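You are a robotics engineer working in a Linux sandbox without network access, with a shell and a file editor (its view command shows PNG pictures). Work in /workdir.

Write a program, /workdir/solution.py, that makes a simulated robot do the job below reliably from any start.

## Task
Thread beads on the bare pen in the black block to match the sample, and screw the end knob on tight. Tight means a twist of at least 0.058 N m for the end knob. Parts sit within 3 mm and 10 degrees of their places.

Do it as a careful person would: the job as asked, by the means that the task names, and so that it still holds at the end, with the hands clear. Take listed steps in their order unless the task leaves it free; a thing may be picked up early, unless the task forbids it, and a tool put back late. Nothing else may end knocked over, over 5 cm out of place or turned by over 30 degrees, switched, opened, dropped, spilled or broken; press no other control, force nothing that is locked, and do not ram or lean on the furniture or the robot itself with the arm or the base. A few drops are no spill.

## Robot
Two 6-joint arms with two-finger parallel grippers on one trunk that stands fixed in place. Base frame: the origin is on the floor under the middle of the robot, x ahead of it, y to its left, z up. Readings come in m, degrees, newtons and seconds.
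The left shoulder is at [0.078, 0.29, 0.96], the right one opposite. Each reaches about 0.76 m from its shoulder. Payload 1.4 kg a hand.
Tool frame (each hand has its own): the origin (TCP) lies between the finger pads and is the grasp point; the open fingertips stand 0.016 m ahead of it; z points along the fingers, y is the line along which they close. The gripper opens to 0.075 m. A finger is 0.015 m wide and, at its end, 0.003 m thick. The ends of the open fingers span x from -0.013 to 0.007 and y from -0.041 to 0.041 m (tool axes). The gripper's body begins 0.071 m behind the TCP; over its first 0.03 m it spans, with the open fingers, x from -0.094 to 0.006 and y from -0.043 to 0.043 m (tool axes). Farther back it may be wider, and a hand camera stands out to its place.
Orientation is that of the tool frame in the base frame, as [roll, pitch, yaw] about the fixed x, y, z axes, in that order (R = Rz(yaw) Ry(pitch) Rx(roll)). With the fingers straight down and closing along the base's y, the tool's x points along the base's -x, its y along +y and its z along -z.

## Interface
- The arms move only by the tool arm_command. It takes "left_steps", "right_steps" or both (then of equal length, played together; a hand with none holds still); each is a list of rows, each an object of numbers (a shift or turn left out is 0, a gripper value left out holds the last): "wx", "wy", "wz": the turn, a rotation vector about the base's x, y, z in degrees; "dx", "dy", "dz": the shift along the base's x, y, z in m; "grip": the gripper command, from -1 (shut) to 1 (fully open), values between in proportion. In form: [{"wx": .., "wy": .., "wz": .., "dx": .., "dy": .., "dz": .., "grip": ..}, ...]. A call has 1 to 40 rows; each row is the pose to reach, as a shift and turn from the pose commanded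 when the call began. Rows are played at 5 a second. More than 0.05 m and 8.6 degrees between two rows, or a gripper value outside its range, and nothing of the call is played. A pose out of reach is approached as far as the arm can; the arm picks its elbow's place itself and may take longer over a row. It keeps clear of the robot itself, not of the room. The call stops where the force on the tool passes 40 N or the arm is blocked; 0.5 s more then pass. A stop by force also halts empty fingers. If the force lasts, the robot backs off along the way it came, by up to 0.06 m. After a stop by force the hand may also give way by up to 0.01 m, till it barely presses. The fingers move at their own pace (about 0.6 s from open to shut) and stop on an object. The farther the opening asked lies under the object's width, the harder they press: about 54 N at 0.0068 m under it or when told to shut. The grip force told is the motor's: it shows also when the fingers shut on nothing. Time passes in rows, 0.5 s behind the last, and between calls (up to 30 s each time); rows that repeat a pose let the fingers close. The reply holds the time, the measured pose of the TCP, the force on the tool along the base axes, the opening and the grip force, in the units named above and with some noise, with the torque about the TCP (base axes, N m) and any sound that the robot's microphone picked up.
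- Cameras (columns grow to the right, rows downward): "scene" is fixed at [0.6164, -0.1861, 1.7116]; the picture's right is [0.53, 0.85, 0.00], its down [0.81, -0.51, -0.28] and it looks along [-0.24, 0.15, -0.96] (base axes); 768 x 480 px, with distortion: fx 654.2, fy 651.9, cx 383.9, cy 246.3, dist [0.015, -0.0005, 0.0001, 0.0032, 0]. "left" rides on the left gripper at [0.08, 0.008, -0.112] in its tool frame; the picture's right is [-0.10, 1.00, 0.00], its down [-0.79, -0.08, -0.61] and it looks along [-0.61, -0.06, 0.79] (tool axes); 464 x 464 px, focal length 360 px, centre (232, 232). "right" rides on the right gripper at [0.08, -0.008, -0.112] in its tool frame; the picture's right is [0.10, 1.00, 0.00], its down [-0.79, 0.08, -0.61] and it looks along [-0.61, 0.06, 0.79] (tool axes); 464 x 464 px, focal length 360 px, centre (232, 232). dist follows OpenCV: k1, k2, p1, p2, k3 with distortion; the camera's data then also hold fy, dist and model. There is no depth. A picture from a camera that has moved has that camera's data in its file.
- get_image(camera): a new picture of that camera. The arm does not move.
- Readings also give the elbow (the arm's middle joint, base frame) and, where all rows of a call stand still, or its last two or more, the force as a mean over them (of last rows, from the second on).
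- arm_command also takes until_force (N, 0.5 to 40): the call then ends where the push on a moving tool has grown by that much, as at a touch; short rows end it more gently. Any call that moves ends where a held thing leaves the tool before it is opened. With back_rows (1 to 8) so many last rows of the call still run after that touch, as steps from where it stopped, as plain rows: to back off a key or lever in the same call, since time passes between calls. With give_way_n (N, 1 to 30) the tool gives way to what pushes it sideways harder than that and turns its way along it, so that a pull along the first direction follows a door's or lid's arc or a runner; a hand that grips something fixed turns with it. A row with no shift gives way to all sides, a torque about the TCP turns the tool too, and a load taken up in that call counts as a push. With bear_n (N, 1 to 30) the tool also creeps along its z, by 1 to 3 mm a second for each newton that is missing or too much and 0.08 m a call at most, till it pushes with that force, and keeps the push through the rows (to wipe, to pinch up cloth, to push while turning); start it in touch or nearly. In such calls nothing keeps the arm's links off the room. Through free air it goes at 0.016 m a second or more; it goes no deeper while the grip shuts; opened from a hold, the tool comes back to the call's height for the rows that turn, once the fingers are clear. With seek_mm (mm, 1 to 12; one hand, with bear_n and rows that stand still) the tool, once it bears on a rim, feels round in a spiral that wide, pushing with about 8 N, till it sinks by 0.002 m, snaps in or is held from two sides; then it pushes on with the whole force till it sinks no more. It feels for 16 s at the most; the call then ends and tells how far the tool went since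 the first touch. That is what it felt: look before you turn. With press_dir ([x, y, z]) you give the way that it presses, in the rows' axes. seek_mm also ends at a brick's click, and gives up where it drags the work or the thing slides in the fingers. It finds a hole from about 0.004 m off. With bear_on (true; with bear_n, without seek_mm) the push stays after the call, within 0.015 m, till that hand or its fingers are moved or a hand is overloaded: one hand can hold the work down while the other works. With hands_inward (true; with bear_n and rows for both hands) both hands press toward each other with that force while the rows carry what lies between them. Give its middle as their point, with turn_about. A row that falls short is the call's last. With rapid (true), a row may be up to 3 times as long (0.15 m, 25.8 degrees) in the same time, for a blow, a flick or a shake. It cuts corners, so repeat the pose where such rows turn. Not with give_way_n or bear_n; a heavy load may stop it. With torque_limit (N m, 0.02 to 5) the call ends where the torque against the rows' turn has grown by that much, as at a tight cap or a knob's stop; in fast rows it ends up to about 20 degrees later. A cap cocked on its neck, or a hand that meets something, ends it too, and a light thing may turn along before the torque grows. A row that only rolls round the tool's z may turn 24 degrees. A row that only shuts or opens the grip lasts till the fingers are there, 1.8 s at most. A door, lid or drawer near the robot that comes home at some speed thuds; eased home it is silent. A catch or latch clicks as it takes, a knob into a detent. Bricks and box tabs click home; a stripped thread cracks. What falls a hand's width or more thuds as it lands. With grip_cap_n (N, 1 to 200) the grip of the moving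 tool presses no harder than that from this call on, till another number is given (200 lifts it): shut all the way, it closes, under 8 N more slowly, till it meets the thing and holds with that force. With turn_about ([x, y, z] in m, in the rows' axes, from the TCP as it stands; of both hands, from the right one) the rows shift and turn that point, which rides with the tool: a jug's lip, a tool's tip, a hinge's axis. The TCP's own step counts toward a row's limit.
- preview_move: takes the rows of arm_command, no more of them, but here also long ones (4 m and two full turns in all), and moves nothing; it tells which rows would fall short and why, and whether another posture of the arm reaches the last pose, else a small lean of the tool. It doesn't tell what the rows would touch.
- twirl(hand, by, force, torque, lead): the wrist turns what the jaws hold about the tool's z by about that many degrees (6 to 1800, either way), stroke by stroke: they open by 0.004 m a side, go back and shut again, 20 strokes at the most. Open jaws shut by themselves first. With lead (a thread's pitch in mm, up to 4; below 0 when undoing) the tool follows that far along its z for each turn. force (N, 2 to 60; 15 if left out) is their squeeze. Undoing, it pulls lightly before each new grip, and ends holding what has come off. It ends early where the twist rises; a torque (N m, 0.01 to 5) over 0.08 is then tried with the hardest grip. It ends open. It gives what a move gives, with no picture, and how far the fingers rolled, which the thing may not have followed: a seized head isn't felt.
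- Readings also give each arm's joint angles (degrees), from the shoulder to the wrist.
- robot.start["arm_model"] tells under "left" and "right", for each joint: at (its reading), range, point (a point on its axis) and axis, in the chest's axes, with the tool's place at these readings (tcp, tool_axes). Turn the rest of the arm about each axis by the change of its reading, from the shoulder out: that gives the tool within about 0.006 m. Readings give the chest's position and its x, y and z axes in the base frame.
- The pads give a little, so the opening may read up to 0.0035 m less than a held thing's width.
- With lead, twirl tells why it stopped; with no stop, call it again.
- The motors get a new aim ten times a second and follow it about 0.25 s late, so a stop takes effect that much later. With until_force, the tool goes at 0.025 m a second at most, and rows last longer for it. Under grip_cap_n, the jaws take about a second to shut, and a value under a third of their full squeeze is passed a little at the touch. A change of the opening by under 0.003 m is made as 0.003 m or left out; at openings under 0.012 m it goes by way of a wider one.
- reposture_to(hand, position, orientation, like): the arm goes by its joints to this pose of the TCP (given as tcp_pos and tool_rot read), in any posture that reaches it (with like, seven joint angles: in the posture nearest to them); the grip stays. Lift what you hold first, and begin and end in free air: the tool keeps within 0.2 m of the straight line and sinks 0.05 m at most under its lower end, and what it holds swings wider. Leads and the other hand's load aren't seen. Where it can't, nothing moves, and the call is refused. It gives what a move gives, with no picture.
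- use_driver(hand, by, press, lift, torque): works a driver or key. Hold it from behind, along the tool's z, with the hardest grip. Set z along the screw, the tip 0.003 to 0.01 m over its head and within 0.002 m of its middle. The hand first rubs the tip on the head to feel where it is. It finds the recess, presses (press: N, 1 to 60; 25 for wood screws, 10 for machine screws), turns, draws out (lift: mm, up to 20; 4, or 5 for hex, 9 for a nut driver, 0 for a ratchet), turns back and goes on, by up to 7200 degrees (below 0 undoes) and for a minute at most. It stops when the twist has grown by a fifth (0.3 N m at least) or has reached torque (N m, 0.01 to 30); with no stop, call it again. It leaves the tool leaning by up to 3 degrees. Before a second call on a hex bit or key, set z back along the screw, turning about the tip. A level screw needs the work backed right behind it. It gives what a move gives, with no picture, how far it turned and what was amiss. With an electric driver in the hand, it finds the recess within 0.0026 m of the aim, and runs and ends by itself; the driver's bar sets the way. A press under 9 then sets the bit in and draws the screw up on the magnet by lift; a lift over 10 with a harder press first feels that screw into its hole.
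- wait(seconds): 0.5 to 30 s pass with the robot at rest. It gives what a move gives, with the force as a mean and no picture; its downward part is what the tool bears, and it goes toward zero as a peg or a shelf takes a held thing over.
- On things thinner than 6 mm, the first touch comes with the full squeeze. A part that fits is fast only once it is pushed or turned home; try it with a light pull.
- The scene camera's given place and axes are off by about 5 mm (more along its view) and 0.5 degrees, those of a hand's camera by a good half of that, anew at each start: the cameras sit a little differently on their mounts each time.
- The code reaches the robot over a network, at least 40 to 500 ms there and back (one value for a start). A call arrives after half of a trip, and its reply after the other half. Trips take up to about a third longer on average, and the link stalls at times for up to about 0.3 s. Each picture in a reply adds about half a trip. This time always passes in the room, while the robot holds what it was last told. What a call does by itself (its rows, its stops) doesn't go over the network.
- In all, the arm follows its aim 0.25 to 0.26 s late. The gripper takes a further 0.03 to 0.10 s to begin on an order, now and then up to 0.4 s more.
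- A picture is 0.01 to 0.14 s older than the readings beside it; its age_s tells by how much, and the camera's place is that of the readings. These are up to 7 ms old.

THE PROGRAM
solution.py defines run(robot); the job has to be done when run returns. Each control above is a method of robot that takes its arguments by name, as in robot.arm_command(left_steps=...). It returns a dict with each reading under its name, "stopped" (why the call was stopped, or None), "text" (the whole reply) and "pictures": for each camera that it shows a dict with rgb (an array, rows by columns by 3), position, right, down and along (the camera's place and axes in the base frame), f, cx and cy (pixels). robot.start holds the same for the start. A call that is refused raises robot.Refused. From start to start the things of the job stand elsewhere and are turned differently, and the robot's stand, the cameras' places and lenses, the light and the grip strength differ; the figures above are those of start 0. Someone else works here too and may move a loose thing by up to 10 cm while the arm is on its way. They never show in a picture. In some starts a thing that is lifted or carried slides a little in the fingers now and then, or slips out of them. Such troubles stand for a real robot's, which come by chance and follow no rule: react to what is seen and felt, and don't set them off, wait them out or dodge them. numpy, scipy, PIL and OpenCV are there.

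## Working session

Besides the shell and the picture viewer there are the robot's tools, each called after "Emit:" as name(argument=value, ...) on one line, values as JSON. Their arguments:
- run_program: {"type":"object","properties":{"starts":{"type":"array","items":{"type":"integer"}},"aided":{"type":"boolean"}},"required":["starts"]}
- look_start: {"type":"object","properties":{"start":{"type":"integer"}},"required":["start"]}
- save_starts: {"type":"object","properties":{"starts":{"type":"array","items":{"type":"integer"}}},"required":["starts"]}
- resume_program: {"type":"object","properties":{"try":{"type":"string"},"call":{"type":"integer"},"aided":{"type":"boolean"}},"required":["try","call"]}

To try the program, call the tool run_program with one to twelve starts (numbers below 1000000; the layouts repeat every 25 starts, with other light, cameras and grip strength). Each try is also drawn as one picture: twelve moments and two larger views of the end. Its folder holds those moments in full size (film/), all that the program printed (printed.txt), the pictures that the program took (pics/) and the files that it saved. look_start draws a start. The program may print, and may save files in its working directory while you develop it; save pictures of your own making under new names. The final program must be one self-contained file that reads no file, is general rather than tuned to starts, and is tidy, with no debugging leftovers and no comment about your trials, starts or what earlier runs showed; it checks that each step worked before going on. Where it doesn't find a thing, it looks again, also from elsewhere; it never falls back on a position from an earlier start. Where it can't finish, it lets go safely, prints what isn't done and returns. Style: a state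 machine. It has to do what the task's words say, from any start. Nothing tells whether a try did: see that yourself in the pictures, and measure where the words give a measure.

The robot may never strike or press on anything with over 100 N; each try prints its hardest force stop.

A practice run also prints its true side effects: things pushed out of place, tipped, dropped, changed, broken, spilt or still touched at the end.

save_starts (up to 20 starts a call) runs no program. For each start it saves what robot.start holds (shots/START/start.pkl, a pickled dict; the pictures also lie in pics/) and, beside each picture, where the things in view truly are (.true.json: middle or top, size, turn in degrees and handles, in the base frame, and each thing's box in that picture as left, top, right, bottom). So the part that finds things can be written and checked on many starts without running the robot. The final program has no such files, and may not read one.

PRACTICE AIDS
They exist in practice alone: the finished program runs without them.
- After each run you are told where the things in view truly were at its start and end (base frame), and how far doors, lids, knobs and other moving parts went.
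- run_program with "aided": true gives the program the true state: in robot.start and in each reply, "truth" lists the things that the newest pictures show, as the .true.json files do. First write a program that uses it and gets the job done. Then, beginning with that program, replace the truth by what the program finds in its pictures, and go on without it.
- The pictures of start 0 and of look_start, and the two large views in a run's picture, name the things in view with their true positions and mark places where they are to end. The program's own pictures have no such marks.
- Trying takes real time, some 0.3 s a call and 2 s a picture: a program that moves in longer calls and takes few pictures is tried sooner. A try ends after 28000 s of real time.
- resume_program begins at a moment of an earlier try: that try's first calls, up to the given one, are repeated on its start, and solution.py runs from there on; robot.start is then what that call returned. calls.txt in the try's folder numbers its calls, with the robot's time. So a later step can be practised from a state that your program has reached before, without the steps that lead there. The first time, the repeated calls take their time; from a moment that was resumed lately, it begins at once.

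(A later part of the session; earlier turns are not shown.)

```bash
cd /workdir && cat src/c_rig.py src/d_view.py
```

```text
class Rig:
    """Moves the two arms and takes their pictures."""

    LEVERS = np.array([0.76, 0.76, 0.55, 0.3, 0.2, 0.02])    # bounds on the TCP's way per radian
    EASINGS = sorted(product(np.arange(0, 0.12, 0.003), np.arange(0, 45, 4) * DEG), key=lambda e: e[0] + 0.3 * e[1])

    def __init__(self, robot):
        self.robot = robot
        self.arms = [Arm(name, robot.start) for name in ("left", "right")]
        self.ground = Ground()
        self.towers = []                # balls that cover the pen and the sample

    def anchor(self, arm):
        """Command the arm to where it stands, so that its aim is known exactly."""
        orientation = Rotation.from_matrix(arm.read.R).as_euler("xyz", degrees=True)
        reply = self.robot.reposture_to(hand=arm.name, position=arm.read.p.tolist(), orientation=orientation.tolist(),
                                        like=np.insert(arm.q / DEG, 2, 0).tolist())
        arm.aim = arm.q
        arm.update(reply)

    def other(self, arm):
        return self.arms[arm is self.arms[0]]

    def look(self, arm):
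        return View(arm, self.robot.get_image(camera=arm.name)["pictures"][arm.name])

    def steps(self, start, path):
        """A joint path, divided so finely that each step makes one row."""
        steps = []
        for end in path:
            way = abs(end - start)
            count = int(max(way @ self.LEVERS / 0.048, way.sum() / (8.4 * DEG))) + 1
            steps += list(np.linspace(start, end, count + 1)[1:])
            start = end
        return steps

    def move(self, arm, path, opening=None, **options):
        """Lead the arm's aim along a joint path and let it come to rest."""
        steps, arm.landed = self.steps(arm.aim, [*path, path[-1]]), False
        while steps:
            batch, steps = steps[:40], steps[40:]
            start, rows = arm.chain(arm.aim)[2], []
            for q in batch:
                tool = arm.chain(q)[2]
                values = np.r_[tool.p - start.p, turn_between(start.R, tool.R) / DEG]
                rows.append(dict(zip(("dx", "dy", "dz", "wx", "wy", "wz"), values.tolist())))
                if opening is not None:
                    rows[-1]["grip"] = float(np.clip(2 * opening / OPEN - 1, -1, 1))
            reply = self.robot.arm_command(**{arm.name + "_steps": rows}, **options)
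            arm.update(reply, batch)
            self.other(arm).update(reply)
            arm.aim = batch[-1]
            if reply["stopped"] or "out of reach" in reply["text"] or norm(tool.p - arm.read.p) > 0.04:
                raise Trouble(f"the {arm.name} arm stopped: {reply['stopped'] or 'it fell short'}")

    def grip(self, arm, opening, force=200):
        self.move(arm, [arm.aim] * 2, opening, grip_cap_n=force)

    def mean_twist(self, arm, count):
        """The torque on the resting tool about the vertical, as the mean of some readings."""
        return np.mean([self.robot.wait(seconds=0.5)[arm.name + "_ft_torque"][2] for _ in range(count)])

    def follow(self, arm, path, opening=None):
        """Take the joints themselves along a path, aiming ahead of it by their drag."""
        steps = np.array([arm.q] + self.steps(arm.q, path))
        lead, aims = np.clip(arm.aim - arm.q, -arm.DRAG, arm.DRAG), []
        for step, change in zip(steps[1:], np.diff(steps, axis=0)):
            lead = np.clip(lead + 4 * change, -arm.DRAG, arm.DRAG)
            aims.append(step + lead)
        self.move(arm, aims, opening)

    def joints(self, arm, pose):
        q = arm.solve(pose, 0)
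        if q is None:
            raise Trouble(f"a move is out of the {arm.name} arm's reach")
        return q

    def line(self, arm, start, end):
        """Joint angles along the straight way between two true poses."""
        swing = turn_between(start.R, end.R)
        count = int(max(norm(end.p - start.p) / 0.02, norm(swing) / (6 * DEG))) + 1
        return [self.joints(arm, Pose(start.p + part * (end.p - start.p), turn(part * swing) @ start.R))
                for part in np.arange(1, count + 1) / count]

    def climb(self, arm, pose):
        """Joint angles from a true pose up to cruising height; the hand draws back or leans as it must."""
        height, outward, path = max(0, CRUISE - pose.at(CORNER)[2]), heading(arm.bearing(pose.p)), []
        back, axis = outward * np.sign(0.3 - arm.distance(pose.p)), np.cross(outward, UP)
        for lift in np.linspace(0, height, int(height / 0.02) + 2):
            ways = (arm.solve(Pose(pose.p + lift * UP + shift * back, turn(lean * axis) @ pose.R), 2 * DEG * (lift > 0))
                    for shift, lean in self.EASINGS)
            path.append(next((q for q in ways if q is not None), None))
            if path[-1] is None:
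                raise Trouble(f"a move is out of the {arm.name} arm's reach")
        return path

    def can_descend(self, arm, pose, opening):
        """Whether the hand can come down to a true pose past everything that stands."""
        try:
            return all(self.ground.room(arm.balls(q, opening), self.towers) > 0 for q in self.climb(arm, pose)[2:])
        except Trouble:
            return False

    def rise(self, arm):
        if arm.pose.at(CORNER)[2] < CRUISE - 5 * MM:
            self.follow(arm, self.climb(arm, arm.pose)[1:])

    def gap(self, arm, q, width, other_q=None):
        """The room between this arm at q and the other one."""
        other = self.other(arm)
        return gap_between(arm.balls(q, width), other.balls(other.q if other_q is None else other_q, other.width))

    def travel(self, arm, goal, opening=None):
        """Go up, across and down to a true pose, clear of the other arm."""
        rise, fall = self.climb(arm, arm.pose)[1:], self.climb(arm, goal)[::-1]
        for via in [[]] + [[arm.solve(arm.home(bearing * DEG))] for bearing in (-5, 25)]:
            across = self.steps(rise[-1], via + fall[:1])
            rooms = [min(self.gap(arm, q, arm.width) - 0.012, self.ground.room(arm.balls(q, arm.width), self.towers))
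                     for q in rise[-1:] + across]
            if min(rooms) > min(0, rooms[0] - 2 * MM):
                return self.follow(arm, rise + across + fall[1:], opening)
        raise Trouble(f"the {arm.name} arm has no free way")

    def land(self, arm, offset, point, level, height):
        """Stop a point of the tool at a place, within a level and a height tolerance if it can.

        Friction makes small steps uneven, so each try comes in briskly from above.
        """
        aim = arm.q + arm.change(point - arm.pose.at(offset))
        run_up = arm.run_up(aim)
        aim += arm.aim - arm.q if arm.landed else -np.sign(run_up) * arm.DRAG
        for attempt in range(7):
            if aim[2] < arm.STRAIGHT:
                raise Trouble(f"a place is out of the {arm.name} arm's reach")
            self.move(arm, [aim + part * run_up for part in (1, 1, 2 / 3, 1 / 3, 0)])
            arm.landed, arm.sense = True, -np.sign(run_up)
            miss = point - arm.pose.at(offset)
            note("    land", miss * 1e3, (point - arm.crossing(offset, point[2])) * 1e3)
            if norm(point - arm.crossing(offset, point[2])) < level and abs(miss[2]) < height:
                break
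            aim = aim + arm.change(miss) * (0.5 if attempt else 0.8)

    def hover(self, arm, offset, point, height, tolerance):
        """Stop at a height over a place, so that sinking leads to it."""
        fall = arm.fall(offset)
        self.land(arm, offset, point + height * fall / fall[2], tolerance, 2.5 * MM)

    def dip(self, arm, angle):
        """Turn the shoulder alone downward; its drag grows with the arm's reach."""
        drag = (0.3 + 1.15 * arm.distance(arm.pose.p)) * DEG
        self.move(arm, [arm.q + np.eye(6)[1] * part * (drag + angle) for part in (0.3, 0.5, 0.7, 0.85, 1)])

    def sink(self, arm, offset, height):
        """Lower a point of the tool to a height, on the line that the shoulder gives it."""
        self.dip(arm, (height - arm.pose.at(offset)[2]) / arm.fall(offset)[2])

    def touch_down(self, arm):
        """Sink until the fingertips rest lightly on what is under them, and return its height."""
        def lowest():
            return arm.pose.at([CORNER, HEEL])[:, 2].min() - abs(arm.pose.R[2, 1]) * arm.width / 2

        for _ in range(7):
            shoulder, height = arm.q[1], lowest()
            self.dip(arm, 0.8 * DEG)
            note("    touch %.2f %.1f" % ((arm.q[1] - shoulder) / DEG, lowest() * 1e3), DEV['calls'][-1][2][arm.name + '_contact_force'])
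            if arm.q[1] - shoulder < 0.25 * DEG or height - lowest() < 0.5 * MM:
                return lowest()
        raise Trouble("the fingertips do not meet the table")

    def parking(self, arm):
        """The pose in which an arm waits, clear of the walls."""
        perches = (arm.perch(bearing) for bearing in np.radians([-10, 0, 10, 20]))
        return next((pose for pose in perches if self.ground.room(arm.balls(arm.solve(pose), OPEN)) > 0.04), arm.home())

    def park(self, arm):
        pose = self.parking(arm)
        if norm(arm.pose.p - pose.p) > 0.03:
            self.travel(arm, pose)


def gap_between(first, second):
    return np.min(norm(first[:, None, :3] - second[:, :3]) - first[:, None, 3] - second[:, 3])


# ---------------------------------------------------------------- pictures

class View:
    """A hand camera's picture, in colours relative to the table's green."""

    def __init__(self, arm, picture):
        self.arm, self.q, self.sense = arm, arm.q, arm.sense
        self.read = Pose(arm.read.p, given_camera(picture).R @ arm.given_mount.R.T)
        self.rgb, self.focus = picture["rgb"], picture["f"]
        self.centre = np.array([picture["cx"], picture["cy"]]) - 0.5
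        self.smooth = smooth = cv2.GaussianBlur(self.rgb.astype(np.float32), (0, 0), 0.6) + 1
        hsv = cv2.cvtColor(self.rgb, cv2.COLOR_RGB2HSV)
        green = cv2.inRange(hsv, (36, 30, 60), (80, 150, 255)) > 0
        if green.sum() > 4000 or arm.table_colour is None:
            arm.table_colour = np.median(smooth[green] if green.any() else smooth[0], axis=0)
        self.smooth_table = arm.table_colour
        logs = np.log(smooth / arm.table_colour)
        self.colour = np.dstack([logs[..., 0] - logs[..., 1], logs[..., 2] - logs[..., 1], logs.mean(axis=2)])
        self.table = np.float32((norm(self.colour[..., :2]) < 0.11) & (self.colour[..., 2] > -1.2))
        self.place()

    def place(self):
        self.tool = self.arm.true_pose(self.q, self.sense, self.read)
        self.camera = self.tool.times(self.arm.mount())

    def changed(self, earlier, point):
        """How surely each pixel differs from an earlier picture, matched to this one round a point."""
        pixels = np.dstack(np.indices(self.table.shape)[::-1]) - self.project(point)
        ratio = np.log(self.smooth / np.maximum(sample(earlier.smooth, pixels + earlier.project(point)), 1))
        return np.clip(norm(ratio - np.median(ratio[norm(pixels) < 25], axis=0)) / 0.06 - 1, 0, 1)

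    def mask(self, kind):
        return np.float32(kind.likeness(self.colour))

    def standing(self):
        """How surely each pixel shows something else than the table or a board, lit or in shadow."""
        return np.float32(np.clip(norm(self.colour[..., :2]) / 0.08 - 1, 0, 1) * (1 - WOOD.likeness(self.colour)))

    def project(self, points):
        seen = self.camera.local(points)
        return self.focus * seen[..., :2] / np.maximum(seen[..., 2:], 1e-3) + self.centre

    def pixels(self, length, point):
        """How large a length shows at a point."""
        return length * self.focus / norm(point - self.camera.p)

    def ray(self, pixel):
        slope = (np.asarray(pixel) - self.centre) / self.focus
        return unit(np.concatenate([slope, np.ones_like(slope[..., :1])], axis=-1)) @ self.camera.R.T

    def on_plane(self, pixel, point):
        """Where a pixel's ray meets the upright plane through a point that faces the camera."""
        ray, facing = self.ray(pixel), flat(point - self.camera.p)
        return self.camera.p + ray * (facing @ facing) / (ray @ facing)

    def across(self, point):
        """The level direction that runs across the line of sight to a point."""
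        return unit(np.cross(UP, point - self.camera.p))

    def at_height(self, pixel, height):
        ray = self.ray(pixel)
        return self.camera.p + ray * (height - self.camera.p[2]) / np.minimum(ray[..., 2:], -1e-3)


def sample(image, pixels):
    """The image's values at (rows of) pixels; zero outside it."""
    return cv2.remap(image, pixels.astype(np.float32), None, cv2.INTER_LINEAR)


class Kind:
    """A kind of part: its profile (radius, height about its middle, in mm) and its colour."""

    def __init__(self, name, profile, colour, spread, darkest=-1.6, floors=(0, BOARD)):
        self.name, self.colour, self.spread, self.darkest = name, np.array(colour), np.array(spread), darkest
        self.radius, self.half = np.max(profile, axis=0) * MM
        self.profile = np.array(profile) * MM
        self.levels = TABLE + np.array(floors) + self.half      # where its middle can be at rest
        self.points = np.vstack([radius * heading(a) + height * UP for radius, height in profile
                                 for a in np.arange(24) * np.pi / 12]) * MM

    def oddness(self, colour):
        """How many spreads a hue lies off the kind's own."""
        return norm((colour[..., :2] - self.colour[:2]) / self.spread)

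    def likeness(self, colour):
        near = np.clip(2.5 - 2 * self.oddness(colour), 0, 1)
        return near * np.clip(0.5 + 3 * (colour[..., 2] - self.darkest), 0, 1)


def ball(radius, half):
    return [(np.sqrt(radius ** 2 - z ** 2), z) for z in np.linspace(-half, half, 9)]


ROUND, FACETED = ball(8.4, 7), [(5.7, -5), (8.5, -1.3), (8.5, 1.3), (5.7, 5)]
BEADS = [Kind("gold", [(5, -4), (6.9, -2.5), (6.9, 2.5), (5, 4)], (0.36, -0.75, -0.3), (0.24, 0.33)),
         Kind("purple", ROUND, (0.53, 0.85, -0.4), (0.3, 0.42)),
         Kind("white", FACETED, (0.19, 0.10, 0.4), (0.10, 0.11), -0.45),
         Kind("pink", ball(10.8, 8.5), (0.80, 0.45, 0), (0.3, 0.2)),
         Kind("teal", ROUND, (-0.85, 0.13, -0.45), (0.5, 0.22)),
         Kind("blue", FACETED, (-0.22, 0.76, -0.45), (0.3, 0.38)),
         Kind("yellow", ROUND, (0.38, -1.35, -0.25), (0.25, 0.7))]
KNOB = Kind("knob", [(7, -7.5), (7, 1), (6.4, 1.1), (5.9, 3.5), (4.5, 5.6), (2.4, 7), (0, 7.5)],
            (0.13, 0.10, -0.1), (0.17, 0.07), -0.9)
BARREL = Kind("barrel", [(6.5, -14), (6.5, 14)], (1.2, 0.72, -0.3), (0.48, 0.4), -2.2, [BLOCK])
WOOD = Kind("wood", [(0, 0)], (0.44, -0.3, 0), (0.14, 0.12))
PARTS = BEADS + [KNOB]


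def silhouette(view, points, count=64):
    """Evenly spaced pixels on the outline of a convex thing, and their outward normals."""
    hull = cv2.convexHull(view.project(points).astype(np.float32))[:, 0]
    hull = np.vstack([hull, hull[0]])
    along = np.r_[0, np.cumsum(norm(np.diff(hull, axis=0)))]
    marks = np.linspace(0, along[-1], count, endpoint=False)
    rim = np.c_[np.interp(marks, along, hull[:, 0]), np.interp(marks, along, hull[:, 1])]
    tangents = unit(np.roll(rim, -1, axis=0) - np.roll(rim, 1, axis=0))
    return rim, tangents[:, ::-1] * [1, -1]


Fit = namedtuple("Fit", "pixel share")


def fit_outline(view, rim, normals, reach, mask, pull=0):
    """Shift an outline by up to `reach` pixels onto the edges round a mask; `pull` favours small shifts.

    Returns the shift and the share of the outline that was seen.
    """
    step = 0.2
    offsets = np.arange(-1.5 * reach - 4, 1.5 * reach + 4, step)
    strips = rim[:, None] + normals[:, None] * offsets[:, None]

    def beside(image, pixels):
        return sample(image, strips + normals[:, None] * pixels)

    def best_shift(score, around, span):
        shifts = around + span * np.dstack(np.meshgrid(*[np.linspace(-1, 1, 21)] * 2)).reshape(-1, 2)
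        places = np.dstack(np.broadcast_arrays((shifts @ normals.T - offsets[0]) / step, np.arange(len(rim))))
        values = sample(score, places)
        best = np.argmax(values.mean(axis=1) - pull * (norm(shifts - around) / span) ** 2)
        return shifts[best], values[best]

    outer, inner = beside(view.smooth, 0.7), beside(view.smooth, -0.7)
    edge = norm(outer - inner) / (0.05 * norm(outer + inner + view.smooth_table))
    depths = np.array([0.7, 1.5, 2.5]) * np.clip(np.ptp(rim[:, 0]) / 28, 1, 2)
    inside, outside = [np.mean([beside(np.float32(mask), side * depth) for depth in depths], axis=0) for side in (-1, 1)]
    outside = np.maximum(outside, 0)
    score = 0.6 * np.maximum(inside, 0) * edge / (1 + edge) + 0.4 * (inside - outside)
    shift, values = best_shift(score, np.zeros(2), reach)
    window = np.ones((1, round(3 / step)))
    crest = (edge / (0.3 + cv2.dilate(edge, window))) ** 2
    shift, _ = best_shift(crest * cv2.dilate(np.maximum(inside - outside, 0), window), shift, 2.5)
    return Fit(shift, np.mean(values > 0.15))


def trace(view, kind, centre, reach, mask=None):
    """Find the pixel of a part's middle within `reach` pixels of where `centre` shows.

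    The mask tells how much each pixel may belong to the part; by default its colour does.
    """
    rim, normals = silhouette(view, centre + kind.points)
    if kind is BARREL:                  # beads may hide its top
        shows = normals @ unit(view.project(centre + MM * UP) - view.project(centre)) < 0.5
        rim, normals = rim[shows], normals[shows]
    fit = fit_outline(view, rim, normals, reach, view.mask(kind) if mask is None else mask)
    return fit._replace(pixel=view.project(centre) + fit.pixel)


def beyond(pixels, rim):
    """Which pixels lie outside an outline."""
    return np.array([cv2.pointPolygonTest(np.float32(rim), pixel, True) < -1 for pixel in pixels.tolist()])


def find_held(view, plate, arm, kind, part):
    """How far from `part` a view shows what the other arm holds: the fingers first, then the part in them.

    The plate is the same view without the hand.
    """
    fingers = [arm.pose.at((FINGER_END + [0, arm.width / 2, 0]) * [1, side, 1]) for side in (-1, 1)]
    fingers.sort(key=lambda finger: norm(finger[0] - view.camera.p))
    (near, out_near), (far, out_far), (rim, out) = [silhouette(view, points) for points in (*fingers, part + kind.points)]
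    onward = unit(view.project(arm.pose.at(CORNER)) - view.project(arm.pose.at([-5 * MM, 0, 0])))
    normals = np.vstack([out_near, out_far])
    shows = np.r_[beyond(near, far), beyond(far, near) & beyond(far, rim)] & (normals @ onward > -0.5)
    face = np.median(sample(view.colour, (0.7 * near.mean(axis=0) + 0.3 * near)[None])[0], axis=0)
    new, odd = view.changed(plate, part - 15 * MM * UP), view.colour - face
    dark = new * np.clip(1.8 - 4 * odd[..., 2], 0, 1) * np.clip(3 - 10 * norm(odd[..., :2]), 0, 1)
    hand = fit_outline(view, np.vstack([near, far])[shows], normals[shows], view.pixels(6 * MM, part), dark)
    like, shows = view.mask(kind), beyond(rim, near)
    mask = like * new - 0.5 * (1 - like) * (1 - new)
    fit = fit_outline(view, rim[shows] + hand.pixel, out[shows], view.pixels(4 * MM, part), mask, 0.25)
    note("  ", view.id, "part", 1e3 * (view.on_plane(view.project(part) + hand.pixel, part) - part), 1e3 * (view.on_plane(view.project(part) + fit.pixel, part) - part), "%.2f %.2f" % (hand.share, fit.share))
    if hand.share + fit.share < 0.7:
        raise Trouble(f"the {view.arm.name} camera does not show the {kind.name} in the fingers")
    return view.on_plane(view.project(part) + hand.pixel + fit.pixel, part) - part


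Sighting = namedtuple("Sighting", "view kind pixel share colour wood")


def examine(view, kind, centre, reach, mask):
    """Fit a standing part's outline; take its hue, and the brightness of its rim against the ground's."""
    pixel, share = trace(view, kind, centre, reach, mask)
    rim = silhouette(view, centre + kind.points)[0] - view.project(centre)
    rings = sample(view.colour, pixel + np.multiply.outer([0.3, 0.45, 0.6, 0.75, 1.6], rim))
    colour = np.median(rings[:3], axis=(0, 1))
    colour[2] = np.median(rings[3, :, 2]) - np.percentile(rings[4, :, 2], 65)
    return Sighting(view, kind, pixel, share, colour, WOOD.likeness(rings[4]).mean())


def spot(views, kind):
    """Whatever in some views looks like a standing part of one kind."""
    found = []
    for view in views:
        mask = view.mask(kind)
        _, _, stats, middles = cv2.connectedComponentsWithStats(np.uint8(cv2.GaussianBlur(mask, (0, 0), 1.2) > 0.35))
        for label in np.flatnonzero(stats[1:, 4] >= 12) + 1:
            centre = view.at_height(middles[label], kind.levels[0])
            if not 0.06 < norm(centre - view.camera.p) < 0.9:
                continue
            rim = silhouette(view, centre + kind.points)[0]
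            area, size = cv2.contourArea(rim.astype(np.float32)), np.ptp(rim, axis=0)
            if 0.2 < stats[label, 4] / area < 1.8 and np.all(stats[label, 2:4] <= 1.35 * size + 3):
                found.append(examine(view, kind, centre, 2 + 0.2 * size.max(), mask))
    return [each for each in found if each.share > 0.35]


def looks_like(kind, colour, share):
    nearest = min(PARTS, key=lambda each: norm((colour - each.colour) * [1, 1, 0.5]))
    if kind is KNOB:                    # its side mirrors the table, which spoils its hue and its outline
        return nearest is kind and kind.oddness(colour) < 1.2
    return kind is BARREL or (nearest is kind and kind.oddness(colour) < 0.85 and share > 0.7)


class Thing:
    """A part that was found: its kind and the place of its middle."""

    def __init__(self, kind, place, sightings=()):
        self.kind, self.place, self.sightings = kind, place, sightings
        self.raised = place[2] > kind.levels[0] + BOARD / 2


def gather(sightings, kind, gate, least=3):
    """The things on which at least so many sightings of one kind agree within `gate` pixels."""
    things = []
    if len(sightings) < least:
        return things
    places = np.array([s.view.at_height(s.pixel, level) for level in kind.levels for s in sightings])
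    votes = np.maximum(1 - np.transpose([norm(s.view.project(places) - s.pixel) / gate for s in sightings]) ** 2, 0)
    while True:
        best = votes.sum(axis=1).argmax()
        members = np.flatnonzero(votes[best])
        if len(members) < least:
            return things
        votes[:, members] = 0
        agreed = [sightings[i] for i in members]
        if looks_like(kind, np.median([s.colour for s in agreed], axis=0), np.median([s.share for s in agreed])):
            on_table = np.median([s.wood for s in agreed]) < 0.2
            things.append(Thing(kind, meet(agreed, kind.levels[0] if on_table else places[best, 2]), agreed))


def meet(sightings, height, slack=0.01 * MM):
    """The point within about `slack` of a height that lies nearest to the sightings' rays."""
    weight = (0.1 * DEG / slack) ** 2
    normal, pull = np.diag([0, 0, weight]), weight * height * UP
    for s in sightings:
        ray, eye = s.view.ray(s.pixel), s.view.camera.p
        across = (np.eye(3) - np.outer(ray, ray)) / norm(s.view.at_height(s.pixel, height) - eye) ** 2
        normal, pull = normal + across, pull + across @ eye
    return np.linalg.solve(normal, pull)


def seen_empty(views, place):
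    """In how many views there is only table at a place."""
    return sum(sample(view.table, view.project(place)[None, None]).item() > 0.9 for view in views)


def take_stock(views):
    """All the things that the views agree on, the best seen first, one to a place."""
    found = [thing for kind in PARTS + [BARREL]
             for thing in gather(spot(views, kind), kind, 3.5 if kind in BEADS else 6)]
    things = []
    for thing in sorted(found, key=lambda each: -sum(s.share for s in each.sightings)):
        own = sum(all(norm(s.view.project(other.place) - s.pixel) > s.view.pixels(other.kind.radius, other.place)
                      for other in things) for s in thing.sightings)
        if (own > max(2, 2 * seen_empty(views, thing.place))
                and all(norm(flat(thing.place - other.place)) > (0.05 if other.kind is BARREL else 0.014)
                        for other in things)):
            things.append(thing)
    return things


def find_rod(views, foot, tip, lowest, reach):
    """How far across some like views the rod's tip lies from `tip`, and how clearly the rod shows."""
    side, offsets = views[0].across(tip), np.arange(-reach, reach, 0.1 * MM)
    part = (np.arange(lowest, tip[2] - 1.5 * MM, 0.5 * MM)[:, None, None] - foot[2]) / (tip[2] - foot[2])
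    flank = ROD + 2.2 / views[0].pixels(1, tip)

    def ridges(view, start):
        lines = start + part * (tip - start + offsets[:, None] * side)
        left, *inner, right = [sample(view.smooth, view.project(lines + way * side)) / norm(view.smooth_table)
                               for way in (-flank, *np.linspace(-ROD, ROD, 7), flank)]
        ridge = np.mean([np.minimum(np.minimum(norm(each - left), norm(each - right)), 0.15) for each in inner], axis=0)
        return np.mean(ridge - 0.3 * np.minimum(norm(left - right), 0.2), axis=0)

    scores = [[ridges(view, foot + shift * MM * side) for view in views] for shift in range(-3, 4)]
    score = np.mean(scores, axis=1).max(axis=0)
    return offsets[score.argmax()], score.max()


def match(views, kind, centre):
    """How much the side of a threaded part that faces each view has the kind's colour."""
    heights = np.linspace(-0.7, 0.7, 6) * kind.half
    radii = np.interp(heights, kind.profile[:, 1], kind.profile[:, 0])
    scores = []
    for view in views:
        facing = np.array([heading(azimuth_of(view.camera.p - centre) + a) for a in np.linspace(-0.5, 0.5, 5)])
        points = centre + radii[:, None, None] * facing + heights[:, None, None] * UP
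        scores.append(kind.likeness(sample(view.colour, view.project(points))).mean())
    return np.mean(scores)


def read_stack(views, barrel):
    """The beads on a finished pen from the collar up, each with how well it matches."""
    length = round((TIP - COLLAR) / MM)
    scores = {(kind, foot): match(views, kind, flat(barrel) + (COLLAR + foot * MM + kind.half) * UP)
              for kind in BEADS for foot in range(-3, length)}
    stacks = []
    for start in range(-3, 4):
        best = {start: (0.0, [])}
        for foot in range(start, length):
            for kind in BEADS if foot in best else []:
                height, (total, stack) = round(2 * kind.half / MM), best[foot]
                if total + scores[kind, foot] * height > best.get(foot + height, (-1,))[0]:
                    best[foot + height] = (total + scores[kind, foot] * height, stack + [(kind, scores[kind, foot])])
        stacks += [(total / (top - start), stack) for top, (total, stack) in best.items()
                   if length - 11 <= top - start <= length - 3]
    return max(stacks, key=lambda each: each[0])[1]
```

```bash
cd /workdir && cat src/e_calibrate.py src/f_ground.py
```

```text
# ---------------------------------------------------------------- calibration

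def find_fingertips(arm, views):
    """Place the open fingertips, which stay dark in all of an arm's views, in its camera's frame."""
    zoom, reach = 4, 30
    brightest = np.max([view.colour[..., 2] for view in views], axis=0)
    span = np.array([0, OPEN / 2 + 1.6 * MM, 0])
    rays = []
    for tip in (CORNER - span, CORNER + span):
        seen = arm.given_mount.local(tip)
        grid = np.dstack(np.meshgrid(*[np.arange(-reach, reach, 1 / zoom)] * 2))
        grid += views[0].focus * seen[:2] / seen[2] + views[0].centre
        patch = np.exp(sample(brightest, grid))
        dark = patch < np.mean(np.percentile(patch, [4, 70]))
        labels = cv2.connectedComponents(dark.astype(np.uint8))[1]
        finger = grid[labels == 1 + np.bincount(labels[-1], minlength=2)[1:].argmax()]
        if len(finger) < 100:
            raise Trouble(f"the {arm.name} camera does not show its fingertips")
        top = finger[:, 1].min()
        pixel = [finger[finger[:, 1] < top + 3, 0].mean(), top]
        rays.append(np.r_[(pixel - views[0].centre) / views[0].focus, 1])
    depths = np.linalg.lstsq(np.c_[-rays[0], rays[1]], 2 * span @ arm.given_mount.R, rcond=None)[0]
    arm.tips = depths @ rays / 2


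def adjust(arms, points, slack, sightings, noise):
    """Fit the arms' errors and the points to sightings (view, point's number, pixel).

    The points stay within about `slack` (x, y, z each) of where they are given.
    """
    views = {view for view, _, _ in sightings}
    count = len(Arm.SPREAD)
    expected = np.r_[np.tile(Arm.EXPECTED, len(arms)), points.ravel()]
    weights = np.r_[np.tile(Arm.SPREAD, len(arms)), slack.ravel()] ** -2.0
    state = np.r_[np.concatenate([arm.errors for arm in arms]), points.ravel()]
    first = count * len(arms)
    for _ in range(6):
        normal, pull = np.diag(weights), weights * (expected - state)
        twists = {view: view.arm.twists(view) for view in views}
        for view, number, pixel in sightings:
            own, place = count * arms.index(view.arm) + np.arange(count), first + 3 * number + np.arange(3)
            point = state[place]
            seen = view.camera.local(point)
            slope = view.focus / seen[2] * np.c_[np.eye(2), -seen[:2] / seen[2]] @ view.camera.R.T
            rows = np.c_[slope @ np.c_[-np.eye(3), skew(point - view.camera.p)] @ twists[view], slope]
            miss = pixel - view.project(point)
            weight = 1 / (noise ** 2 + miss @ miss / 4)
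            columns = np.r_[own, place]
            normal[np.ix_(columns, columns)] += weight * rows.T @ rows
            pull[columns] += weight * rows.T @ miss
        state = state + np.linalg.solve(normal, pull)
        for arm, errors in zip(arms, state[:first].reshape(-1, count)):
            arm.errors = errors.copy()
        for view in views:
            view.place()
    return state[first:].reshape(-1, 3)


def calibrate(arms, views):
    """Fit the arms to the sightings of beads, matching them ever more strictly."""
    sightings = {kind: spot(views, kind) for kind in BEADS}
    for gate, noise in ((45, 8), (15, 2), (7, 0.8), (4, 0.5)):
        things = [thing for kind in BEADS if gate < 10 or kind.name not in ("gold", "white")
                  for thing in gather(sightings[kind], kind, gate)[:2 if kind.name == "gold" else 1]]
        if len(things) < 3:
            raise Trouble("too few beads in view to calibrate the arms")
        wood = np.array([np.median([s.wood for s in thing.sightings]) for thing in things])
        places = [meet(thing.sightings, thing.kind.levels[int(share > 0.4)]) for thing, share in zip(things, wood)]
        slack = np.c_[np.full((len(things), 2), 0.1), np.where(abs(wood - 0.4) < 0.25, 6, 0.4) * MM]
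        seen = [(s.view, number, s.pixel) for number, thing in enumerate(things) for s in thing.sightings]
        adjust(arms, np.array(places), slack, seen, noise)
        for view in views:
            view.place()


# ---------------------------------------------------------------- obstacles

class Ground:
    """What stands on the table: the columns that no view saw through to its green."""

    CELL, ORIGIN, SIZE = 4 * MM, np.array([-0.2, -0.9]), (300, 450)
    TRUNK = np.array([[0.162, 0.45, 0.865], [0.06, 0.15, 2]])    # corners of the robot's plate and mast
    LEVELS = np.array([2, 36, 56, 90, 130, 175]) * MM           # heights that are tested
    TOPS = np.array([17, 50, 90, 130, 175, 300, np.inf]) * MM   # of what is left there; then the walls

    def __init__(self):
        self.cells = np.dstack(np.indices(self.SIZE)) * self.CELL + self.ORIGIN
        self.trunk, self.distances = self.TRUNK, None
        self.clear()

    def clear(self):
        self.free = np.zeros((len(self.LEVELS), *self.SIZE), bool)
        self.wood = np.zeros(self.SIZE)     # the views' votes for a board

    def over(self, height):
        return np.dstack([self.cells, np.full(self.SIZE, TABLE + height)])

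    def index(self, points):
        return tuple(np.clip(np.rint((points[:, :2] - self.ORIGIN) / self.CELL), 0, np.subtract(self.SIZE, 1)).astype(int).T)

    def carve(self, views, arms):
        """Add what some views show."""
        self.trunk = self.TRUNK + np.mean([arm.errors[12:15] for arm in arms], axis=0) * [1, 0, 1]
        for view in views:
            self.free |= [sample(view.table, view.project(self.over(height))) > 0.9 for height in self.LEVELS]
            self.wood += sample(2 * view.mask(WOOD) - 1, view.project(self.over(BOARD)))
        top = cv2.morphologyEx(np.uint8(self.free[0]), cv2.MORPH_OPEN, np.ones((7, 7)))
        _, labels, stats, _ = cv2.connectedComponentsWithStats(top)
        corners = np.argwhere(labels == 1 + stats[1:, 4].argmax())
        stand = np.vstack([(arm.base[:2] + 0.13 * heading(a)[:2] - self.ORIGIN) / self.CELL
                           for arm in arms for a in np.arange(8) * np.pi / 4])
        self.top, self.room_mask = self.hull(corners), self.hull(np.vstack([corners, stand]))
        inner = (cv2.erode(self.top, np.ones((7, 7))) > 0) & (self.cells[..., 0] > self.trunk[0, 0] + 0.02)
        self.solid = ~np.logical_or.accumulate(self.free) & inner
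        self.solid[1:] = [cv2.morphologyEx(np.uint8(level), cv2.MORPH_OPEN, np.ones((5, 5))) for level in self.solid[1:]]

    def forget(self, pens, parts):
        """Take out the pens above their blocks and the loose parts; balls stand for them instead."""
        for place in pens:
            self.solid[2:, norm(self.cells - place[:2]) < 0.1] = False
        for part in parts:
            self.solid[0, (norm(self.cells - part.place[:2]) < part.kind.radius + 12 * MM) & (self.wood <= 0)] = False

    def hull(self, cells):
        outline = cv2.convexHull(np.int32(cells[:, ::-1]))
        return cv2.fillConvexPoly(np.zeros(self.SIZE, np.uint8), outline, 1)

    def measure(self):
        layers = [*(~self.solid).astype(np.uint8), self.room_mask]
        self.distances = np.array([cv2.distanceTransform(layer, cv2.DIST_L2, 5) for layer in layers]) * self.CELL

    def clearances(self, balls):
        """The room between each ball (columns) and what stands up to each level (rows)."""
        i, j = self.index(balls)
        above = np.maximum(balls[:, 2] - TABLE - self.TOPS[:, None], 0)
        return np.hypot(self.distances[:, i, j], above) - balls[:, 3]

    def room(self, balls, others=(), lowest=0):
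        """The least room between an arm's balls and the obstacles, `others` among them.

        The fingers may reach below level `lowest`.
        """
        hand, body = balls[:HAND], balls[FINGERS:]
        outside = np.maximum(np.c_[hand[:, 0], abs(hand[:, 1]), hand[:, 2]] - self.trunk[:, None], 0)
        least = min(np.min(norm(outside) - hand[:, 3]) - 16 * MM, np.min(body[:, 2] - body[:, 3]) - TABLE)
        if self.distances is None:
            return least
        room = self.clearances(balls)
        room[-1, HAND + 4:] = np.inf
        room[:lowest, :FINGERS] = np.inf
        return min(least, room.min(), gap_between(balls, np.array(others)) if len(others) else np.inf)

    def bare(self, place, radius):
        """Whether the table's green was seen all round a place."""
        return self.free[0][self.index(place + radius * np.array([heading(angle) for angle in range(6)]))].all()

    def shows(self, eye, point, others):
        """Whether nothing higher than a board stands between a camera and a point."""
        line = np.c_[np.linspace(point, eye, 12)[2:], np.full(10, 5 * MM)]
        return self.clearances(line)[1:].min() > 0 and gap_between(line, np.array(others)) > 0
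```

```bash
cd /workdir && sed -n 1,350p src/g_job.py
```

```text
# ---------------------------------------------------------------- the job

# Survey views: ahead of and beside the work's middle (m), the hand's swing and tilt (degrees).
SIGHTS = [(-0.06, -0.22, 0, 10), (0.08, -0.22, 30, 20), (0.18, -0.08, 15, 12), (-0.10, -0.05, -20, 5),
          (0.06, 0, 25, 30), (0.19, 0.03, -10, 12), (-0.02, 0, 0, 18), (0.08, 0.18, -35, 20),
          (-0.08, 0.16, 10, 10), (0.01, 0.08, -45, 25)]
# A picking hand's tilt and swing (degrees); the fine ones serve only where no usual one does.
USUAL = list(product((-30, -20, -10, 10, 20, 25, 30, 35, 40, 45, 48, 51, 54), range(-120, 121, 10)))
FINE = list(product([*range(-35, 0, 5), *range(5, 40, 5), *range(40, 55, 2)], range(-120, 121, 5)))
ABOVE = 55 * MM * UP                                            # from where it looks at its part
DRAW = 40 * MM                                                  # how far a part out of reach is drawn nearer
TRIALS = np.array([0, 0, 0.9, -0.9, 0, 1.5, -1.5]) * MM         # lengthwise offsets of the tries at the rod
Grasp = namedtuple("Grasp", "arm azimuth tilt opening")
Post = namedtuple("Post", "cost azimuth pose balls")            # a place to watch a pen from
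Threading = namedtuple("Threading", "cost azimuth watch")


def strain(q):
    """A cost that grows as the arm stretches, which makes it less precise."""
    return max(0, 65 - q[2] / DEG) / 10 + max(0, 38 - q[2] / DEG) / 2


def tower(place):
    return [np.r_[place[:2], height, 13 * MM] for height in np.arange(COLLAR - 25 * MM, TIP + 5 * MM, 10 * MM)]


def grip_point(kind, tilt):
    """Where a part's middle lies in the tool frame when the fingertips reach round its foot."""
    lowest = np.array([-1.5 * MM * np.sign(tilt), 0, max(1.6 * MM, 0.32 * kind.half) - kind.half])
    return hand_pose(lowest, 0, tilt, CORNER if tilt > 0 else HEEL).local(np.zeros(3))


class Job:
    """The state machine: each state is a method that returns the next one."""

    TRIES = 7                           # at one step
    TURNS = 9                           # of the knob at the most
    MARGIN = 0.035                      # N m, several times the error of a measured twist

    def __init__(self, robot):
        self.rig = Rig(robot)
        self.arms, self.ground = self.rig.arms, self.rig.ground
        self.things = []                # the loose parts, the best seen first
        self.pen = self.tip = self.sample = None
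        self.order, self.done = [], 0
        self.posts, self.ways, self.tried = {}, {}, []
        self.thing = self.grasp = self.held = None
        self.in_doubt = False           # whether the next part may be on the rod already
        self.twists = []                # read at the end of each stroke on the knob
        self.turned = self.surplus = 0.0        # the sums of the strokes' angles and of their twists beyond TIGHT
        self.verified = False
        self.failures, self.searches = Counter(), 0

    def run(self):
        state = self.survey
        while state:
            try:
                state = state()
            except (Trouble, self.rig.robot.Refused) as trouble:
                print(f"{state.__name__}: {trouble}")
                self.failures[state.__name__, self.done] += 1
                spent = self.failures[state.__name__, self.done] >= self.TRIES
                state = self.finish if spent else self.recover

    @property
    def kind(self):
        return self.order[self.done]

    @property
    def needed(self):
        """How many parts like the next one are still to be threaded."""
        return self.order[self.done:].count(self.kind)

    @property
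    def tight(self):
        return self.surplus > self.MARGIN

    @property
    def seat(self):
        """The height of the top of what is threaded."""
        return COLLAR + sum(2 * kind.half for kind in self.order[:self.done])

    def rest(self, number):
        """Where the middle of a part belongs."""
        tops = np.cumsum([2 * kind.half for kind in self.order])
        return flat(self.pen) + (COLLAR + tops[number] - self.order[number].half) * UP

    @property
    def foot(self):
        """The point about which the pen leans in its socket."""
        return flat(self.pen) + (TABLE + 6 * MM) * UP

    # ------------------------------------------------------------ looking around

    def survey(self):
        """Look over the table from many poses, calibrate the arms and find everything."""
        views = []
        for arm in self.arms:
            self.rig.anchor(arm)
            for bearing in (50, 25, -5):
                self.rig.travel(arm, arm.home(bearing * DEG), OPEN)
                views.append(self.rig.look(arm))
        self.ground.carve(views, self.arms)
        self.ground.solid[:] = False
        self.ground.measure()
        beads = [found[0].place for kind in BEADS[1:] if (found := gather(spot(views, kind), kind, 45, least=2))]
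        if not beads:
            raise Trouble("no beads in view")
        views += self.look_around(flat(np.mean(beads, axis=0)) + TABLE * UP, SIGHTS)
        for arm in self.arms:
            find_fingertips(arm, [view for view in views if view.arm is arm])
        for view in views:
            view.place()
        calibrate(self.arms, views)
        self.ground.clear()
        self.update_things(views)
        return self.read_sample

    def look_around(self, middle, sights):
        ahead, views = unit(flat(middle)), []
        for arm in self.arms:
            self.rig.park(self.rig.other(arm))
            for far, beside, swing, tilt in sights:
                target = middle + far * ahead + beside * arm.inward * np.cross(UP, ahead)
                pose = self.overview(arm, target, swing * DEG * arm.inward, tilt * DEG)
                if pose is not None:
                    self.rig.travel(arm, pose, OPEN)
                    views.append(self.rig.look(arm))
        return views

    def overview(self, arm, target, swing, tilt):
        """A high pose that looks at a target, as near to the given swing and tilt as there is room."""
        changes = sorted(product(range(-75, 76, 15), range(0, 41, 5)), key=lambda c: abs(c[0]) + 3 * c[1])
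        for more_swing, more_tilt in np.radians(changes):
            angles = arm.bearing(target) + swing + more_swing, tilt + more_tilt
            near = arm.facing(target, *angles, 0)
            pose = arm.facing(target, *angles, (near.at(CORNER)[2] - CRUISE - 0.02) / (near.R @ GAZE)[2])
            q = arm.solve(pose)
            if (q is not None and arm.distance(pose.p) > 0.19 and self.rig.gap(arm, q, OPEN) > 0.05
                    and self.ground.room(arm.balls(q, OPEN), self.rig.towers) > 0.04):
                return pose
        return None

    def update_things(self, views):
        """Take the pen, the sample, the loose parts and the obstacles from new views."""
        things = take_stock(views)
        for barrel in [thing for thing in things if thing.kind is BARREL][1::-1]:
            top = np.array([flat(barrel.place) + 22 * MM * heading(a) + (TABLE + BLOCK) * UP for a in range(6)])
            colour = np.median([sample(s.view.colour, s.view.project(top)[None]) for s in barrel.sightings], axis=(0, 1, 2))
            if WOOD.likeness(colour) > 0.5:
                self.sample = barrel.place
            elif colour[2] < -0.6 and (self.pen is None or norm(barrel.place - self.pen) > 4 * MM):
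                self.pen, self.tip = barrel.place, flat(barrel.place) + TIP * UP
        if self.pen is None or self.sample is None:
            raise Trouble("the bare pen or the sample is not in view")
        fresh = [Thing(thing.kind, thing.place) for thing in things if thing.kind in PARTS and norm(thing.place - self.pen) < 0.45]
        self.things = fresh + [old for old in self.things if seen_empty(views, old.place) == 0
                               and all(norm(old.place - new.place) > 0.02 for new in fresh)]
        self.rig.towers = tower(self.pen) + tower(self.sample)
        self.ground.carve(views, self.arms)
        self.ground.forget([self.pen, self.sample], self.things)
        self.ground.measure()
        self.posts, self.ways = {arm: self.find_posts(arm, self.pen, TIP - 30 * MM) for arm in self.arms}, {}

    def find_posts(self, arm, place, height):
        """The poses from which an arm's camera sees a pen from the side, the best first."""
        target, posts = flat(place) + height * UP, []
        for distance, swing in product((0.25, 0.29, 0.33, 0.38, 0.44), np.radians(range(-100, 101, 5))):
            azimuth = arm.bearing(place) + swing
            for tilt in np.radians([40, 33]):
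                pose = arm.facing(target, azimuth, tilt, distance)
                q = arm.solve(pose)
                if q is not None and self.in_sight(pose.times(arm.mount()).p, target):
                    balls = arm.balls(q, OPEN)
                    if self.ground.room(balls, self.rig.towers) > 0.015 and arm.distance(pose.p) > 0.17:
                        posts.append(Post(12 * (distance - 0.25) + 0.1 * abs(swing) + strain(q), azimuth, pose, balls))
                        break
        return sorted(posts, key=lambda post: post.cost)

    def side_views(self, place, count):
        """Close views of a pen from different sides."""
        views, azimuths = [], []
        for arm in sorted(self.arms, key=lambda each: each.distance(place)):
            self.rig.park(self.rig.other(arm))
            for post in self.find_posts(arm, place, COLLAR + 30 * MM) if len(views) < count else []:
                if len(views) < count and all(abs(wrap(post.azimuth - azimuth)) > 27 * DEG for azimuth in azimuths):
                    self.rig.travel(arm, post.pose, OPEN)
                    views.append(self.rig.look(arm))
                    azimuths.append(post.azimuth)
        if not views:
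            raise Trouble("no pose gives a side view")
        return views

    def in_sight(self, eye, target):
        """Whether the other pen stands neither before nor behind the one that is looked at."""
        side = unit(np.cross(UP, target - eye))
        return max(abs(side @ (place - eye)) for place in (self.pen, self.sample)) > 0.035

    def read_pen(self, place, count):
        """The beads on a finished pen from the collar up, or None if they are not clear."""
        views = self.side_views(place, count)
        for view in views:
            barrel = trace(view, BARREL, place, view.pixels(10 * MM, place))
            view.camera = view.camera.moved(place - view.on_plane(barrel.pixel, place))
        kinds, scores = zip(*read_stack(views, place))
        note("  stack", [(k.name, round(s, 2)) for k, s in zip(kinds, scores)])
        return list(kinds) if min(scores) > 0.3 else None

    def read_sample(self):
        beads = self.read_pen(self.sample, 2 + self.failures["read_sample", 0])
        if beads is None:
            raise Trouble("the sample's beads are not clear")
        self.order = beads + [KNOB]
        print("sample:", ", ".join(kind.name for kind in self.order))
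        return self.choose

    def search(self):
        """Look over the table again, each time from other poses."""
        self.searches += 1
        wider = 1 + 0.15 * self.failures["choose", self.done]
        sights = np.array(SIGHTS[self.searches % 2::2]) * [wider, wider, 1, 1]
        sights += np.random.default_rng(self.searches).uniform(-1, 1, sights.shape) * [0.03, 0.03, 15, 3]
        self.update_things(self.look_around(flat(self.pen) * 0.9 + TABLE * UP, sights))
        return self.inspect if self.in_doubt else self.pending

    @property
    def pending(self):
        """The state that begins the first step that is not done."""
        if not self.order:
            return self.read_sample
        return self.choose if self.done < len(self.order) else self.verify if self.tight else self.screw

    def seated(self, view, number, lift=0.0):
        """How far from its nominal place a view shows a threaded bead, or None if it is not there."""
        kind, rest = self.order[number], self.rest(number) + lift * UP
        place = view.on_plane(trace(view, kind, rest, view.pixels(8 * MM, rest)).pixel, rest)
        note("  seated", view.id, kind.name, (place - rest) * 1e3, "%.2f" % match([view], kind, place))
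        return place - rest if match([view], kind, place) > 0.3 and abs(place - rest)[2] < 5 * MM else None

    def inspect(self):
        """See whether the part that left the fingers got onto the pen."""
        loose = sum(thing.kind is self.kind for thing in self.things)
        self.in_doubt = False
        if loose >= self.needed:
            return self.choose
        if self.kind is KNOB or all(self.seated(view, self.done) is not None for view in self.side_views(self.pen, 2)):
            return self.advance
        return self.choose

    def verify(self):
        """Compare the finished pen with the sample."""
        if self.read_pen(self.pen, 2 + self.failures["verify", self.done]) != self.order[:-1]:
            raise Trouble("the pen does not look like the sample")
        self.verified = True
        return self.finish

    # ------------------------------------------------------------ picking

    def choose(self):
        """Choose the next part, the arm and the hand's direction; the less well seen spares come last."""
        things = [thing for thing in self.things if thing.kind is self.kind]
        if not things:
            raise Trouble(f"no {self.kind.name} is in view")
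        for angles in (USUAL, FINE):
            plans = [(cost + self.afterwards(grasp) + 25 * (rank >= self.needed), grasp, thing)
                     for rank, thing in enumerate(things) for cost, grasp in self.grasps(thing, angles)]
            for _, grasp, thing in sorted(plans, key=lambda plan: plan[0]):
                arm, azimuth, tilt, opening = grasp
                if self.rig.can_descend(arm, hand_pose(thing.place, azimuth, tilt, grip_point(thing.kind, tilt)), opening):
                    self.grasp, self.thing = grasp, thing
                    note("  chose", self.thing.place * 1e3, self.grasp.arm.name, (self.grasp.azimuth - self.grasp.arm.bearing(self.thing.place)) / DEG, self.grasp.tilt / DEG, self.grasp.opening * 1e3)
                    self.tried.append(grasp)
                    return self.pick
        self.thing = things[self.failures["rake", self.done] % len(things)]
        return self.rake

    def afterwards(self, grasp):
        """The cost of what follows from a grasp; one that cannot thread has to put its part down."""
        way = self.threading(grasp.arm, grasp.tilt)
        repeats = sum(each.arm is grasp.arm and abs(each.azimuth - grasp.azimuth) < 15 * DEG for each in self.tried)
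        return 3 * repeats + (way.cost if way else 20)

    def obstacles(self, but=None):
        """Balls that cover the pens and the loose parts."""
        return self.rig.towers + [np.r_[thing.place, thing.kind.radius] for thing in self.things if thing is not but]

    def grasps(self, thing, angles):
        """The ways to take a part, each with its cost."""
        others = self.obstacles(but=thing)
        for arm, (tilt, swing) in product(self.arms, np.radians(angles)):
            azimuth = arm.bearing(thing.place) + swing
            pose = hand_pose(thing.place, azimuth, tilt, grip_point(thing.kind, tilt))
            q = arm.solve(pose, 2 * DEG)
            if q is None or not self.ground.shows(pose.times(arm.mount()).p + ABOVE, thing.place, others):
                continue
            for spare, penalty in ((21 * MM, 0), (11 * MM, 2)):
                opening = 2 * thing.kind.radius + spare
                room = self.ground.room(arm.balls(q, opening), others, int(thing.raised))
                if room > 0:
                    cost = (abs(tilt / DEG - 36) + abs(swing / DEG) / 5) / 8 + strain(q) / 2
                    yield cost + penalty + 0.5 * max(0, 10 - room / MM), Grasp(arm, azimuth, tilt, opening)
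                if room > 10 * MM:
                    break

    def close_in(self, arm, pose, opening):
        """Go to above a pose at the chosen part, and return the hand's sighting of the part from there."""
        self.rig.park(self.rig.other(arm))
        self.rig.travel(arm, pose.moved(ABOVE), opening)
        self.things.remove(self.thing)
        seen = self.sight(arm, self.thing.place, 15 * MM)
        if seen.share < (0.2 if self.kind is KNOB else 0.6) or self.kind.oddness(seen.colour) > 1.3:
            raise Trouble(f"the {self.kind.name} is no longer where it was")
        return seen

    def pick(self):
        """Take the part under the hand's camera and lift it.

        A view from above and the height at which the fingertips touch down give the part's place;
        the flat view from between the fingers only centres it sideways.
        """
        arm, azimuth, tilt, opening = self.grasp
        offset = grip_point(self.kind, tilt)
        above = self.close_in(arm, hand_pose(self.thing.place, azimuth, tilt, offset), opening)
        place = above.view.at_height(above.pixel, self.thing.place[2])
        self.rig.land(arm, offset, place + 22 * MM * UP, 3 * MM, 3 * MM)
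        self.rig.hover(arm, offset, place, 2.5 * MM, 2.5 * MM)
        height = self.rig.touch_down(arm) + self.kind.half
        if abs(height - place[2]) > 6 * MM:
            raise Trouble("the fingertips meet something at another height than the part's foot")
        place = above.view.at_height(above.pixel, height)
        close = self.sight(arm, place, 3 * MM)
        if close.share > 0.6:
            side = close.view.across(place)
            place += side * (side @ (close.view.on_plane(close.pixel, place) - place))
        self.rig.land(arm, offset, place, 1.3 * MM, 0.9 * MM)
        if norm(place - arm.pose.at(offset)) > 3 * MM:
            raise Trouble("the fingers do not get to the part")
        self.rig.grip(arm, 0)
        self.held = arm.pose.local(place) * [1, 0, 1]
        self.check_hold()
        self.rig.rise(arm)
        return self.align if self.threading(arm, tilt) else self.set_down

    def rake_plan(self):
        """The arm, its roomiest pose and the point of its shut fingers that rests on the part's far side."""
        thing, plans = self.thing, []
        arm = min(self.arms, key=lambda each: each.distance(thing.place))
        bearing, others = arm.bearing(thing.place), self.obstacles(but=thing)
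        edge = thing.place + thing.kind.half * UP + 4 * MM * heading(bearing)
        for tilt, swing, side in product(np.radians(range(40, 61, 2)), np.radians(range(-30, 31, 5)), (1, -1)):
```

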